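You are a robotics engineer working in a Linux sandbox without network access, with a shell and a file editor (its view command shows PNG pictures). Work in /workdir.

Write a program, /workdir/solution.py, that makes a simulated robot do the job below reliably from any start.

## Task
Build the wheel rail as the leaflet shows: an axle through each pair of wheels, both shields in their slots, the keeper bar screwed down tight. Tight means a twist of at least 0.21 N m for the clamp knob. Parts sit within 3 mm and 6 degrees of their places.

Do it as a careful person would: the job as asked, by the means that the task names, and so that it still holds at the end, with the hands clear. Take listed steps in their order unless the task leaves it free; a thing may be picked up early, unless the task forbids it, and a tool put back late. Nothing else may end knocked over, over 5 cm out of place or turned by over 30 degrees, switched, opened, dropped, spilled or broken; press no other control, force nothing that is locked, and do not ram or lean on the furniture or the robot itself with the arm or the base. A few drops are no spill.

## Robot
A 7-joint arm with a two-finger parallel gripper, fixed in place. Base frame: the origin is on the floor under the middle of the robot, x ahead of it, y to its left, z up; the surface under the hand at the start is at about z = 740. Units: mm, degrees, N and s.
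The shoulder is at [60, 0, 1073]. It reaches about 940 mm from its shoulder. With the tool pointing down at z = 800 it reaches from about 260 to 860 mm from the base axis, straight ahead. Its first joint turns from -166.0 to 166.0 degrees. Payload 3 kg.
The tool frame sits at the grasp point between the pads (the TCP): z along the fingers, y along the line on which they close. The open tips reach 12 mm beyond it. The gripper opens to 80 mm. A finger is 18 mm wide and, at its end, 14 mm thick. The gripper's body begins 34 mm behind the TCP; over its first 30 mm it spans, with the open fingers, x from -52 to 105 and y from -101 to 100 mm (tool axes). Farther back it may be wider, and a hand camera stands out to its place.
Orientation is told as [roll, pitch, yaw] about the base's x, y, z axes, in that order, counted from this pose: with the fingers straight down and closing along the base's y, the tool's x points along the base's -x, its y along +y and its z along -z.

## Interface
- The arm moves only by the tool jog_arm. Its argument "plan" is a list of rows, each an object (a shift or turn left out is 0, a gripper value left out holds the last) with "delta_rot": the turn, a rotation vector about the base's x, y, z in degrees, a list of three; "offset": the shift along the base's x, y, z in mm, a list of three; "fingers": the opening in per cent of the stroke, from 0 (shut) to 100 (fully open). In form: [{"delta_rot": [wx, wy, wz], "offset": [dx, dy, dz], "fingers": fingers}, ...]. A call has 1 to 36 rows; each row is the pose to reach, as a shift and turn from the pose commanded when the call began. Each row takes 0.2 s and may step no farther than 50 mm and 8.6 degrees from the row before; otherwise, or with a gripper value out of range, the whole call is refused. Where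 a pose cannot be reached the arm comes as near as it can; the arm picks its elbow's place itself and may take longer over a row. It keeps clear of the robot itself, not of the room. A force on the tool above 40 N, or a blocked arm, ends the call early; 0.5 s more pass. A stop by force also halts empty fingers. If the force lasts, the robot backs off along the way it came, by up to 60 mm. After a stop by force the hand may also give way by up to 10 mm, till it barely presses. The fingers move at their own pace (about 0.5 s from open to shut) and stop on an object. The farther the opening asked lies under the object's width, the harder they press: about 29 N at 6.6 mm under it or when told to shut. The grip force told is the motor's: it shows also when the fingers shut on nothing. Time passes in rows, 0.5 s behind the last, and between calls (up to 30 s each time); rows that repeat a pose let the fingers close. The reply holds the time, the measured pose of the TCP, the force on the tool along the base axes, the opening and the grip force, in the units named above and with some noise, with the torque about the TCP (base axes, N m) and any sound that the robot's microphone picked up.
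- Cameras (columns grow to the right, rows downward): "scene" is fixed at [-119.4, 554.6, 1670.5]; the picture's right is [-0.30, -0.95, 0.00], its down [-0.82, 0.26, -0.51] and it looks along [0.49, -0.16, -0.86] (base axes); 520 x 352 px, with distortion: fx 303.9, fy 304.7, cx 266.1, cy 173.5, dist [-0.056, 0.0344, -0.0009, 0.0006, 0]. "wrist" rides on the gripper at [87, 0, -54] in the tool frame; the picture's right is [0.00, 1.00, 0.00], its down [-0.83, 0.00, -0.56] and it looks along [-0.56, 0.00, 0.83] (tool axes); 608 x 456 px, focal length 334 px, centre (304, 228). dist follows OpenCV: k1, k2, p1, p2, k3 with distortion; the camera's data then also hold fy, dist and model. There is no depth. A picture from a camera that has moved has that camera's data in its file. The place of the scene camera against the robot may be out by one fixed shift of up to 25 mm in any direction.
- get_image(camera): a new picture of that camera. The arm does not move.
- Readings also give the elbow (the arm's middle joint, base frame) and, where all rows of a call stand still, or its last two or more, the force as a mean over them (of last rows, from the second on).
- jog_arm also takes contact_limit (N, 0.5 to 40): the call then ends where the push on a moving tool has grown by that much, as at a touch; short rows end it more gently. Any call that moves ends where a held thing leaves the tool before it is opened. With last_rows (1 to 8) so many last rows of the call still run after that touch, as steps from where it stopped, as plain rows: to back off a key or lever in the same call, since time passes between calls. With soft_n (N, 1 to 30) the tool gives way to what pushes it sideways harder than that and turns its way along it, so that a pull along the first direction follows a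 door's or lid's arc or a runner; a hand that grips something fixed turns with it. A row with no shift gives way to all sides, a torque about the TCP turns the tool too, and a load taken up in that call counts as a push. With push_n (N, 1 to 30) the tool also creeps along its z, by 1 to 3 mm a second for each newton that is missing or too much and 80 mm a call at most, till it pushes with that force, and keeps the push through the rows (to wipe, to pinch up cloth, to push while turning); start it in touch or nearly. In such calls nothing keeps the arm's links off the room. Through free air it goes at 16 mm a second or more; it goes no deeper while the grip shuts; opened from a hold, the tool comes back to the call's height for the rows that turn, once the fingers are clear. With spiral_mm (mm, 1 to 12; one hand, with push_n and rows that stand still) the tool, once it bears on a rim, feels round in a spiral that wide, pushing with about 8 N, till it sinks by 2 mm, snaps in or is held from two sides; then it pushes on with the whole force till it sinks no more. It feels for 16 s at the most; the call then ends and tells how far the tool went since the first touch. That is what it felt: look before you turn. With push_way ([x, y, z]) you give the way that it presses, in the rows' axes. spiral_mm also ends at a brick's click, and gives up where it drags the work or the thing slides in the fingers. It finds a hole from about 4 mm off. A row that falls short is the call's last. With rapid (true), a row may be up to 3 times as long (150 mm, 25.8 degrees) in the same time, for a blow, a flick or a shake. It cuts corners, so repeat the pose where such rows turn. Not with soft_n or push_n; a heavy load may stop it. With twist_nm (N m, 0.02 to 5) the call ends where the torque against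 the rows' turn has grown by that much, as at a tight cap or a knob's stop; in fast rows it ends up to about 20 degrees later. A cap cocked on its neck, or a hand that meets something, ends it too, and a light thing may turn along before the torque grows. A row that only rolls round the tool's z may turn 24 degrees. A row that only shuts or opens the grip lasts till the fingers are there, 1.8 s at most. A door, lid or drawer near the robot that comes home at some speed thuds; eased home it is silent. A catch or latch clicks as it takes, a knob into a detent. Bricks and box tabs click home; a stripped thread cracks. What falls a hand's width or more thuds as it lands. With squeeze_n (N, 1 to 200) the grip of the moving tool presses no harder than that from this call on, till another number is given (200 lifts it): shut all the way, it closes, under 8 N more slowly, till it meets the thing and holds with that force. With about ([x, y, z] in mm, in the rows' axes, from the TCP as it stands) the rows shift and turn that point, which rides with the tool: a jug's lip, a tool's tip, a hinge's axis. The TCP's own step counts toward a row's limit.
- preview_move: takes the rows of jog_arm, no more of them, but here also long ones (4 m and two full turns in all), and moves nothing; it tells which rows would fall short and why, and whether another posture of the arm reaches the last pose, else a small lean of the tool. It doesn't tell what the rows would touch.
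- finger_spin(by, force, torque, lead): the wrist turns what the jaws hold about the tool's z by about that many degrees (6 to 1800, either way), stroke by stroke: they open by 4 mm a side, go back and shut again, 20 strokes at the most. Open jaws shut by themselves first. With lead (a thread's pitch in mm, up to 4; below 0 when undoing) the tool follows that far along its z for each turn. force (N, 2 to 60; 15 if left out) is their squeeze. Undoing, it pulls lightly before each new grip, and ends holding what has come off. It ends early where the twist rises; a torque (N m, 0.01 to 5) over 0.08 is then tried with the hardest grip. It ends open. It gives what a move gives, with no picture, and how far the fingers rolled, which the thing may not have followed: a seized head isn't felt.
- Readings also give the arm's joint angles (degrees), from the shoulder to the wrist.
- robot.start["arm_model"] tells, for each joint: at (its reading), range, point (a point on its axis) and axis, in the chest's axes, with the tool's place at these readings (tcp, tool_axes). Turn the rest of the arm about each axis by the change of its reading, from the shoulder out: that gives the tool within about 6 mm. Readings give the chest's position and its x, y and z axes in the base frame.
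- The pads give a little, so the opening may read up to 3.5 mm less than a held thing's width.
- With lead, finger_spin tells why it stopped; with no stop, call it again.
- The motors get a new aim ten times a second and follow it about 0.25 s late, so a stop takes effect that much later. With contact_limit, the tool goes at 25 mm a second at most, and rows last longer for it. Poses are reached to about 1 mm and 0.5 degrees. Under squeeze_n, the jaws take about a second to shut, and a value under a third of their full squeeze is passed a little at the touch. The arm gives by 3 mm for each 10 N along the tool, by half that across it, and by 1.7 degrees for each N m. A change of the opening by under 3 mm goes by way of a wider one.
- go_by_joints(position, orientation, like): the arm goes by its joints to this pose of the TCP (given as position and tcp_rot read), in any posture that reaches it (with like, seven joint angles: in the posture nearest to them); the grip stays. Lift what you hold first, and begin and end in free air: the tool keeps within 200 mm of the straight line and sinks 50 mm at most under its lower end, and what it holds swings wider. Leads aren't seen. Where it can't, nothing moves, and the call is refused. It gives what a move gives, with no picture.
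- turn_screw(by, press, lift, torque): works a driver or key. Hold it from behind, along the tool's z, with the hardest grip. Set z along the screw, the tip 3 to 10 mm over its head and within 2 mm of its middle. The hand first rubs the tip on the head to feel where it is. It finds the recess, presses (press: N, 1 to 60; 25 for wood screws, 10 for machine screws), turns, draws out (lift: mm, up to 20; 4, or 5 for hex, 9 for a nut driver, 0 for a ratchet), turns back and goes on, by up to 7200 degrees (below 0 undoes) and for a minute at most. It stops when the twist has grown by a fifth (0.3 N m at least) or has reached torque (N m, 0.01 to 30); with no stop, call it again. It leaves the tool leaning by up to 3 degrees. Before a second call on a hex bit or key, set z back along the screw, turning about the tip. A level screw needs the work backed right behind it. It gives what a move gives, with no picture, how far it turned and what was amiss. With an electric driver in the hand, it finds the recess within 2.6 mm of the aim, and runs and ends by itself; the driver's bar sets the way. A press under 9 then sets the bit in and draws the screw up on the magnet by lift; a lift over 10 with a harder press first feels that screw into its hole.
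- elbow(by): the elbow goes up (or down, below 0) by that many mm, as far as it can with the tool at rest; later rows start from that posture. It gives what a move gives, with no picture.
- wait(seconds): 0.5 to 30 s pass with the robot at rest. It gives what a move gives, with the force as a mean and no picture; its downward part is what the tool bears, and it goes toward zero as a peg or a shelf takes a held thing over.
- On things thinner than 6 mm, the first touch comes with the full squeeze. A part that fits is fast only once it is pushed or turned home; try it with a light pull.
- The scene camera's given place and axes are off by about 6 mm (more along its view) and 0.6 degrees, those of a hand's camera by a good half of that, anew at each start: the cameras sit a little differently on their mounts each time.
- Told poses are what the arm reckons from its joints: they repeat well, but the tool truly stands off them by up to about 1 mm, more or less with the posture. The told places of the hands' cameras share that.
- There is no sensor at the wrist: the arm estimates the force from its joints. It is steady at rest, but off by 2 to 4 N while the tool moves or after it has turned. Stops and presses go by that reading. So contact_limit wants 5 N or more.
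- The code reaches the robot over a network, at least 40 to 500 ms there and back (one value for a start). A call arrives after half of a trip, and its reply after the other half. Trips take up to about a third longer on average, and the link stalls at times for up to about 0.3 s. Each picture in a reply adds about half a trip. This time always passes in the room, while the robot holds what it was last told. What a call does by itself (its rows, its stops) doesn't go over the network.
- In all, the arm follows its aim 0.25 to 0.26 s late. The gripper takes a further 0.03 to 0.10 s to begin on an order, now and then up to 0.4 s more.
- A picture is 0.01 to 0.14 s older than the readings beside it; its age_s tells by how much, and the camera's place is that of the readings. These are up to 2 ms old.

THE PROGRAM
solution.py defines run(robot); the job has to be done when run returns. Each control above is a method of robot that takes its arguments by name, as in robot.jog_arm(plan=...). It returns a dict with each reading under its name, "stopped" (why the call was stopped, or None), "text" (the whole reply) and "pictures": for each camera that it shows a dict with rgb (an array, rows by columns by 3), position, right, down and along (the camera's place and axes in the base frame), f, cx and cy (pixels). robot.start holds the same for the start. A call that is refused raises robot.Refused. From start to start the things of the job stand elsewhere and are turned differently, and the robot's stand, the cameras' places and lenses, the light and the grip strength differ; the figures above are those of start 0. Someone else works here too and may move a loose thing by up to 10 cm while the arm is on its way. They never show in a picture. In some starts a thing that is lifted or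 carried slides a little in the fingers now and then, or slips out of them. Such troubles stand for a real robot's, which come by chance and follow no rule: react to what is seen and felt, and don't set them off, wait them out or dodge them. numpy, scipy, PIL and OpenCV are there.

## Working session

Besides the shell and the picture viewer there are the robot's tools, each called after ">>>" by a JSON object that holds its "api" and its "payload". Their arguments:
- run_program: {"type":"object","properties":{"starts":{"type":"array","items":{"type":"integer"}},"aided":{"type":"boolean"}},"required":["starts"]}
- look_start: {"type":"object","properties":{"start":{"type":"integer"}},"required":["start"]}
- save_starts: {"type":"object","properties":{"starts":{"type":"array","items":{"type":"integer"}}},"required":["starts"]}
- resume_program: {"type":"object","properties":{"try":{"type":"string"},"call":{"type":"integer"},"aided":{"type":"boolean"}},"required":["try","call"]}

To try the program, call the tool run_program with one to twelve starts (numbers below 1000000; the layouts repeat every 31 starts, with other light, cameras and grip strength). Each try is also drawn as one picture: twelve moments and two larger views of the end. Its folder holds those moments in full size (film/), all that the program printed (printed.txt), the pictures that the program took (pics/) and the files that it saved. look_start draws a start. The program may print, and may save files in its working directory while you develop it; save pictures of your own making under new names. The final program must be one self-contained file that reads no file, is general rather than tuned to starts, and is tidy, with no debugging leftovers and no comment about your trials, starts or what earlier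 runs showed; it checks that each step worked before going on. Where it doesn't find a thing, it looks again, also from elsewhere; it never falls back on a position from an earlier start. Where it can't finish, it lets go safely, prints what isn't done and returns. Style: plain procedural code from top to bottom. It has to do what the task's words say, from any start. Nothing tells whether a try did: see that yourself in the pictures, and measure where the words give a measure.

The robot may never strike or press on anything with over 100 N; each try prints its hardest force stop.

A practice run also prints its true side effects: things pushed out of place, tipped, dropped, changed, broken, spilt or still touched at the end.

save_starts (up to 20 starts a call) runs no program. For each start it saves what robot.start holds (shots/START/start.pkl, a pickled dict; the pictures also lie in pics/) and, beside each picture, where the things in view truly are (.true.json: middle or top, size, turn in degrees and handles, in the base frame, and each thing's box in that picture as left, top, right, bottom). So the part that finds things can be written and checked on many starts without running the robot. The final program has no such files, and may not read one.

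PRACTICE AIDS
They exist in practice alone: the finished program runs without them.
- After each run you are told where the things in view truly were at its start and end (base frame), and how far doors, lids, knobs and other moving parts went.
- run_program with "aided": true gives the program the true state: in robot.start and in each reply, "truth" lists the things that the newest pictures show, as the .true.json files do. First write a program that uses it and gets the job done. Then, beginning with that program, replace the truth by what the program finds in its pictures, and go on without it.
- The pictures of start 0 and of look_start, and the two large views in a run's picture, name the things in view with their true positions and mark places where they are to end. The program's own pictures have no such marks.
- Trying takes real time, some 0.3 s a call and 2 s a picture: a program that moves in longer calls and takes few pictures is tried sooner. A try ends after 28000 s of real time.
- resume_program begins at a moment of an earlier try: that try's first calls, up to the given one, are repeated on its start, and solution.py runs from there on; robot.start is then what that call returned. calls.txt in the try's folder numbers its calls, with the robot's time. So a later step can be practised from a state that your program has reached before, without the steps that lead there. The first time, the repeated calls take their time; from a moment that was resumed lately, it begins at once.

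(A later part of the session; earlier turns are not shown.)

View /workdir/view/a.png

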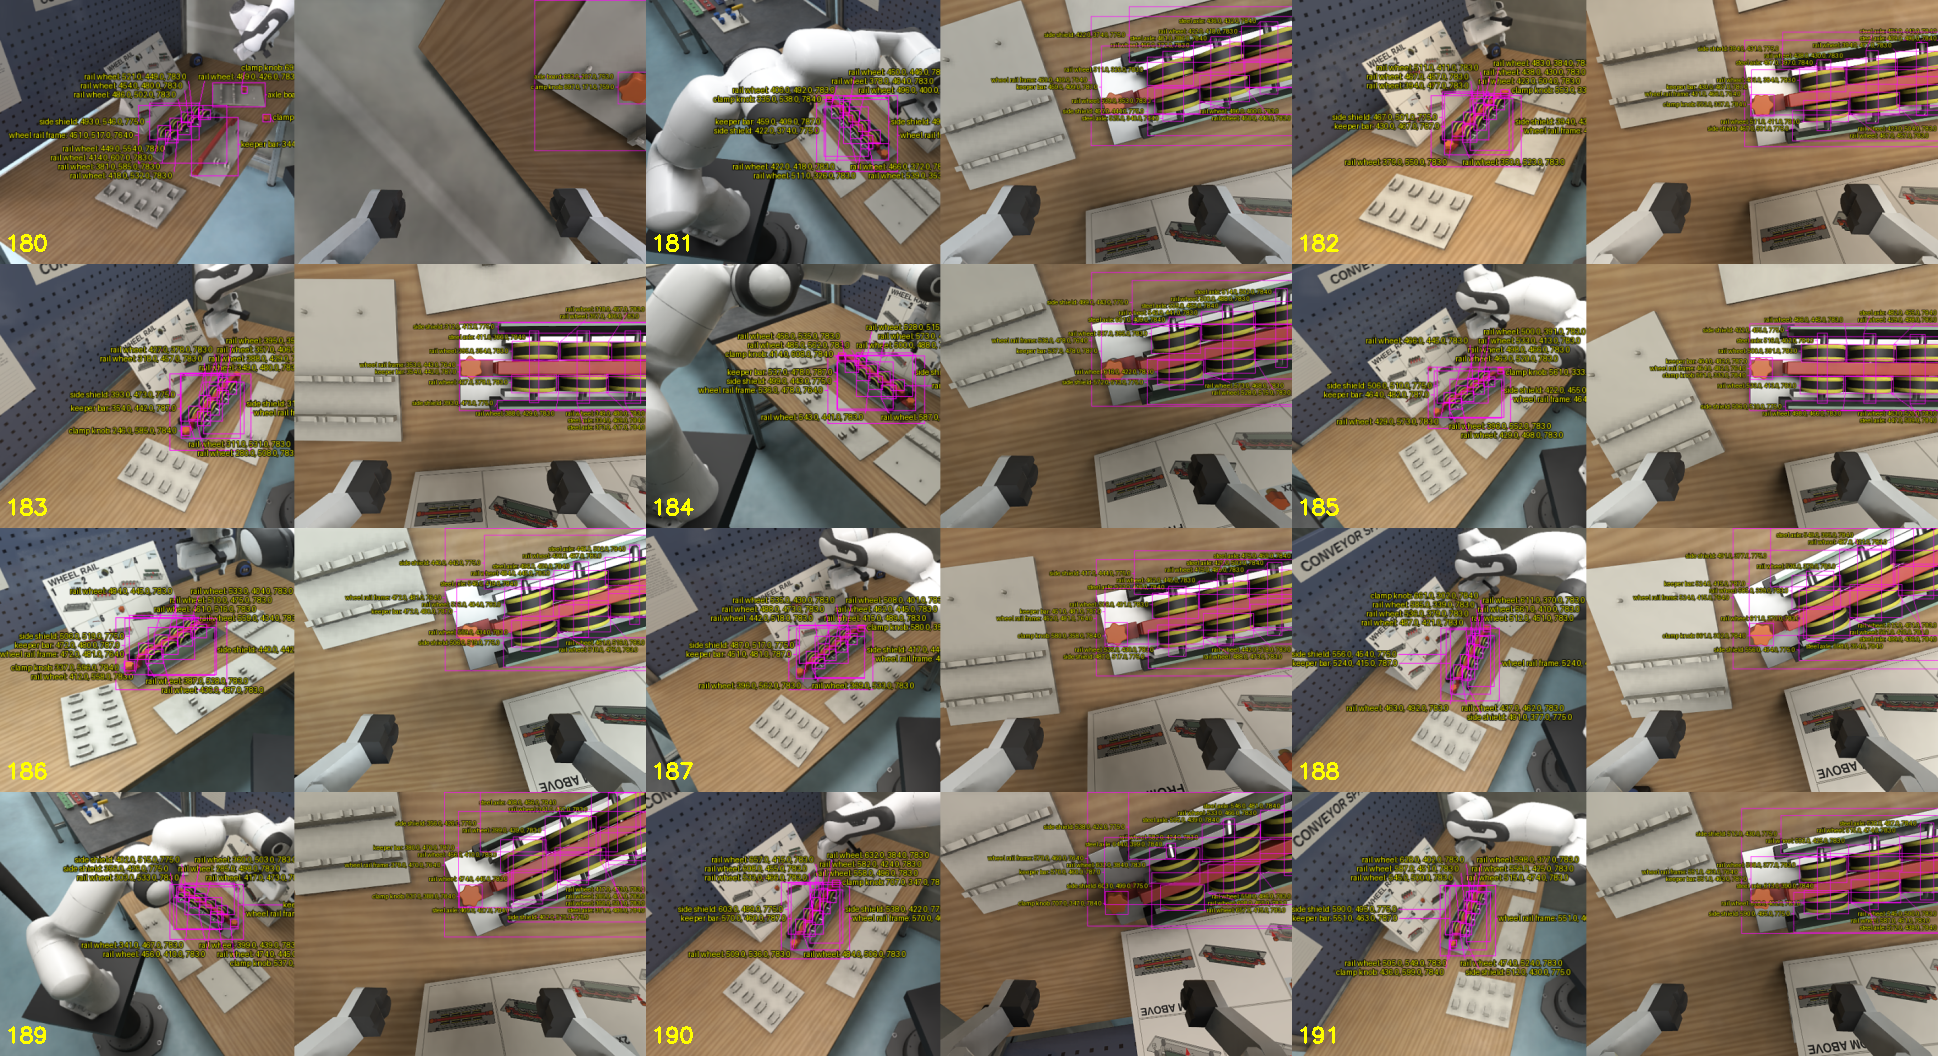

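```bash
cd /workdir && python - <<'E'
import glob
from PIL import Image, ImageDraw
r='runs/060_start180'
calls=[l.split() for l in open(r+'/calls.txt') if 'get_image' in l]
pics=sorted(glob.glob(r+'/pics/*_wrist.png'))[1:]
print(len(calls),len(pics))
sel=[(c,p) for c,p in zip(calls,pics) if 227<=int(c[0])<=243]
im=Image.new('RGB',(608*3,456*2))
for k,(c,p) in enumerate(sel[:6]):
    a=Image.open(p).convert('RGB'); ImageDraw.Draw(a).text((5,5),'call %s  %s s'%(c[0],c[1]),fill=(255,255,0)); im.paste(a,(608*(k%3),456*(k//3))); print(c,p)
im.save('view/b.png')
E
```

```text
123 123
['227', '361.2', 's', 'get_image'] runs/060_start180/pics/264_wrist.png
['229', '365.2', 's', 'get_image'] runs/060_start180/pics/266_wrist.png
['237', '378.2', 's', 'get_image'] runs/060_start180/pics/275_wrist.png
['239', '380.1', 's', 'get_image'] runs/060_start180/pics/277_wrist.png
['241', '381.9', 's', 'get_image'] runs/060_start180/pics/279_wrist.png
['243', '390.7', 's', 'get_image'] runs/060_start180/pics/282_wrist.png
```

View /workdir/view/b.png

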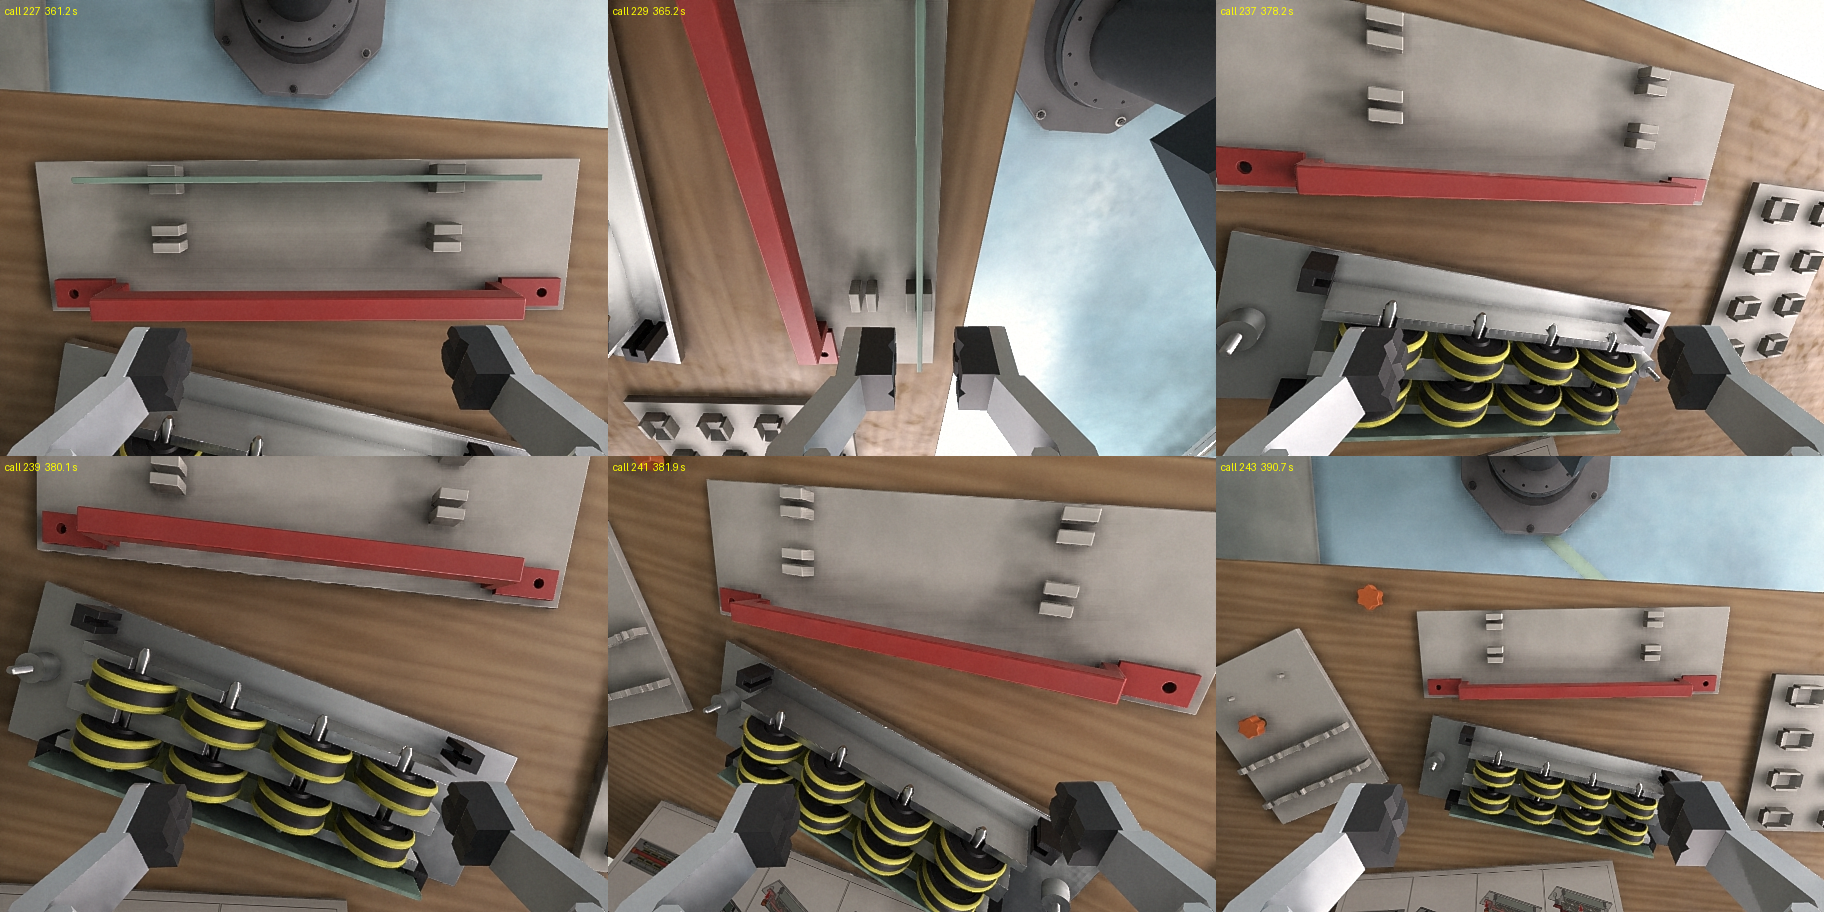

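```bash
cd /workdir && python - <<'E'
import glob
from PIL import Image, ImageDraw
im=Image.new('RGB',(6*320,4*240))
for k,s in enumerate(range(181,192)):
    pics=sorted(glob.glob(f'runs/060_start{s}/pics/*_wrist.png'))
    for j,p in enumerate((pics[-5],pics[-1])):
        a=Image.open(p).convert('RGB').crop((104,40,504,340)).resize((320,240)); ImageDraw.Draw(a).text((5,5),f'{s} knob {j+1}',fill=(0,255,255))
        n=2*k+j; im.paste(a,(320*(n%6),240*(n//6)))
im.save('view/c.png')
E
cmp solution.py /tmp/final060.py && cmp solution.py runs/060_start191/solution.py && echo same; python -m py_compile solution.py && echo compiles; grep -n "^import\|^from" solution.py; grep -n -i "truth\|open(\|pickle\|DEV\|trial\|debug\|earlier run\|start [0-9]" solution.py; grep -n "print(" solution.py
```

```text
same
compiles
7:from contextlib import suppress
8:from functools import cache
9:from itertools import combinations, islice, product
11:import cv2
12:import numpy as np
13:from numpy.linalg import inv, norm
14:from scipy.ndimage import map_coordinates, maximum_filter1d
15:from scipy.spatial import ConvexHull
16:from scipy.spatial.transform import Rotation
1884:            print(f'Trouble: {trouble}.')
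1913:        print(f'Trouble: {trouble}.')
1915:    print('Not built in: ' + ', '.join(missing) if missing else 'The wheel rail is built.')
```

View /workdir/view/c.png

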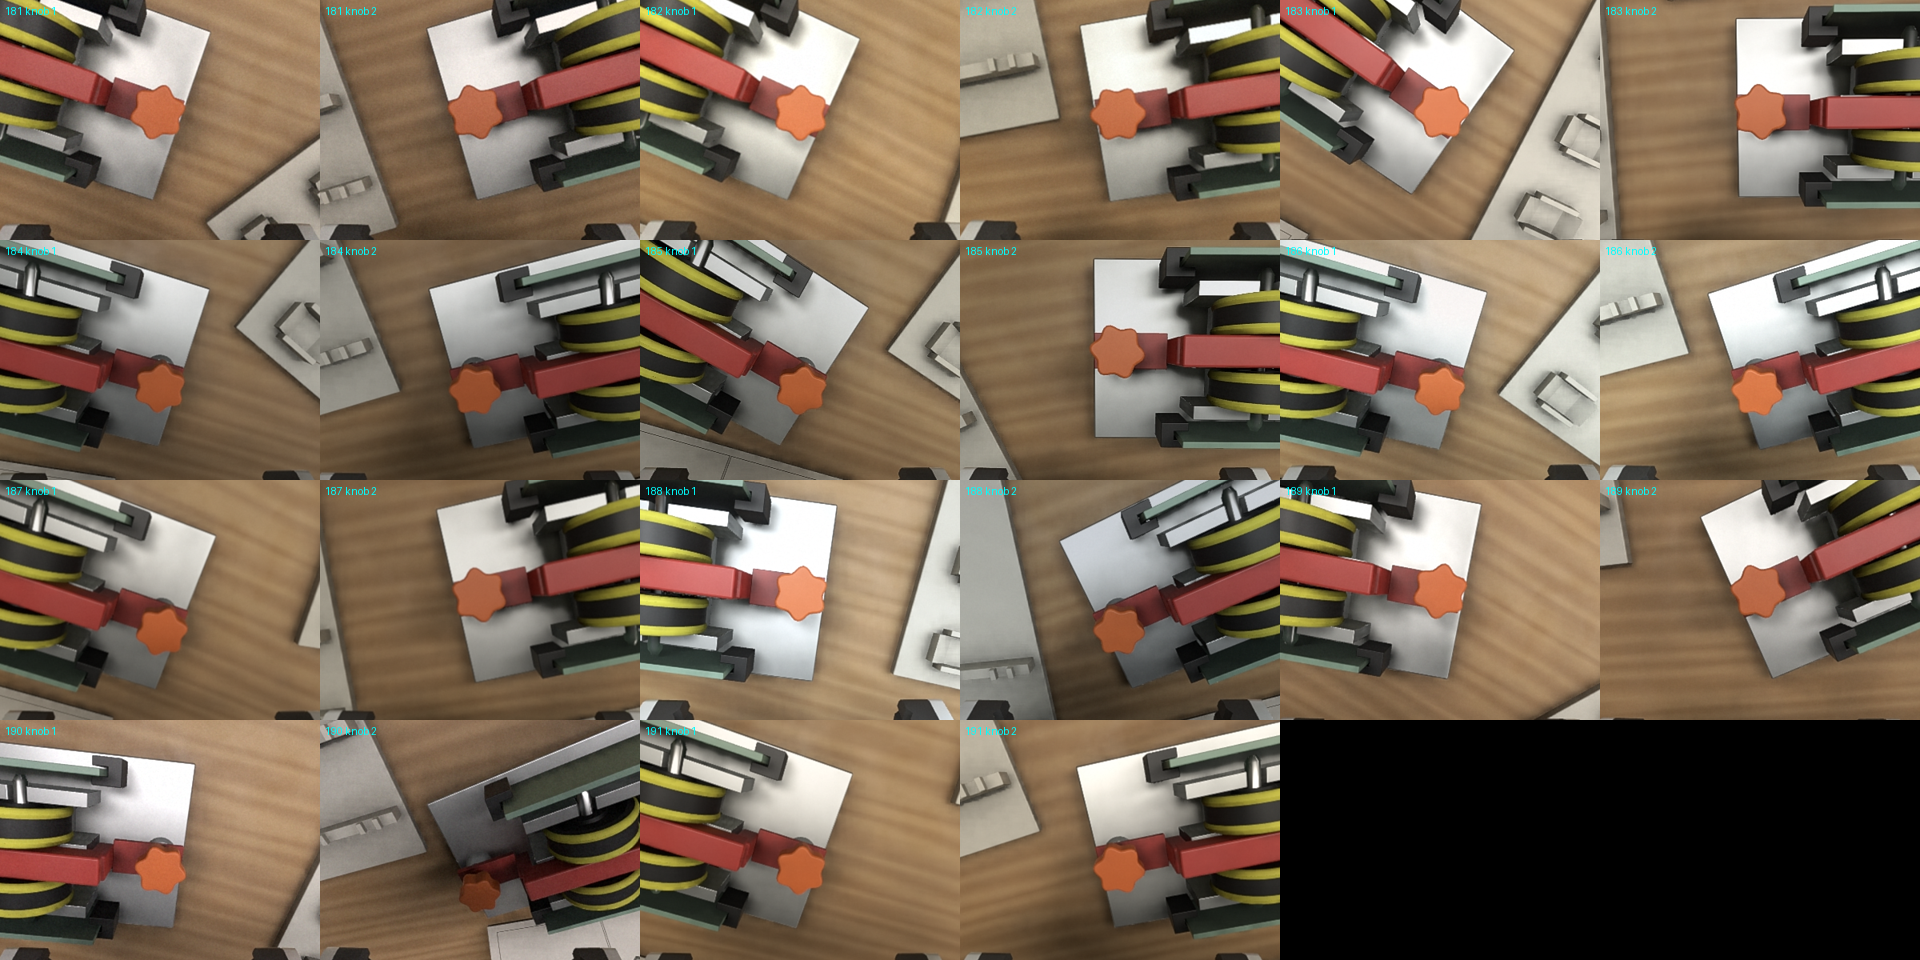

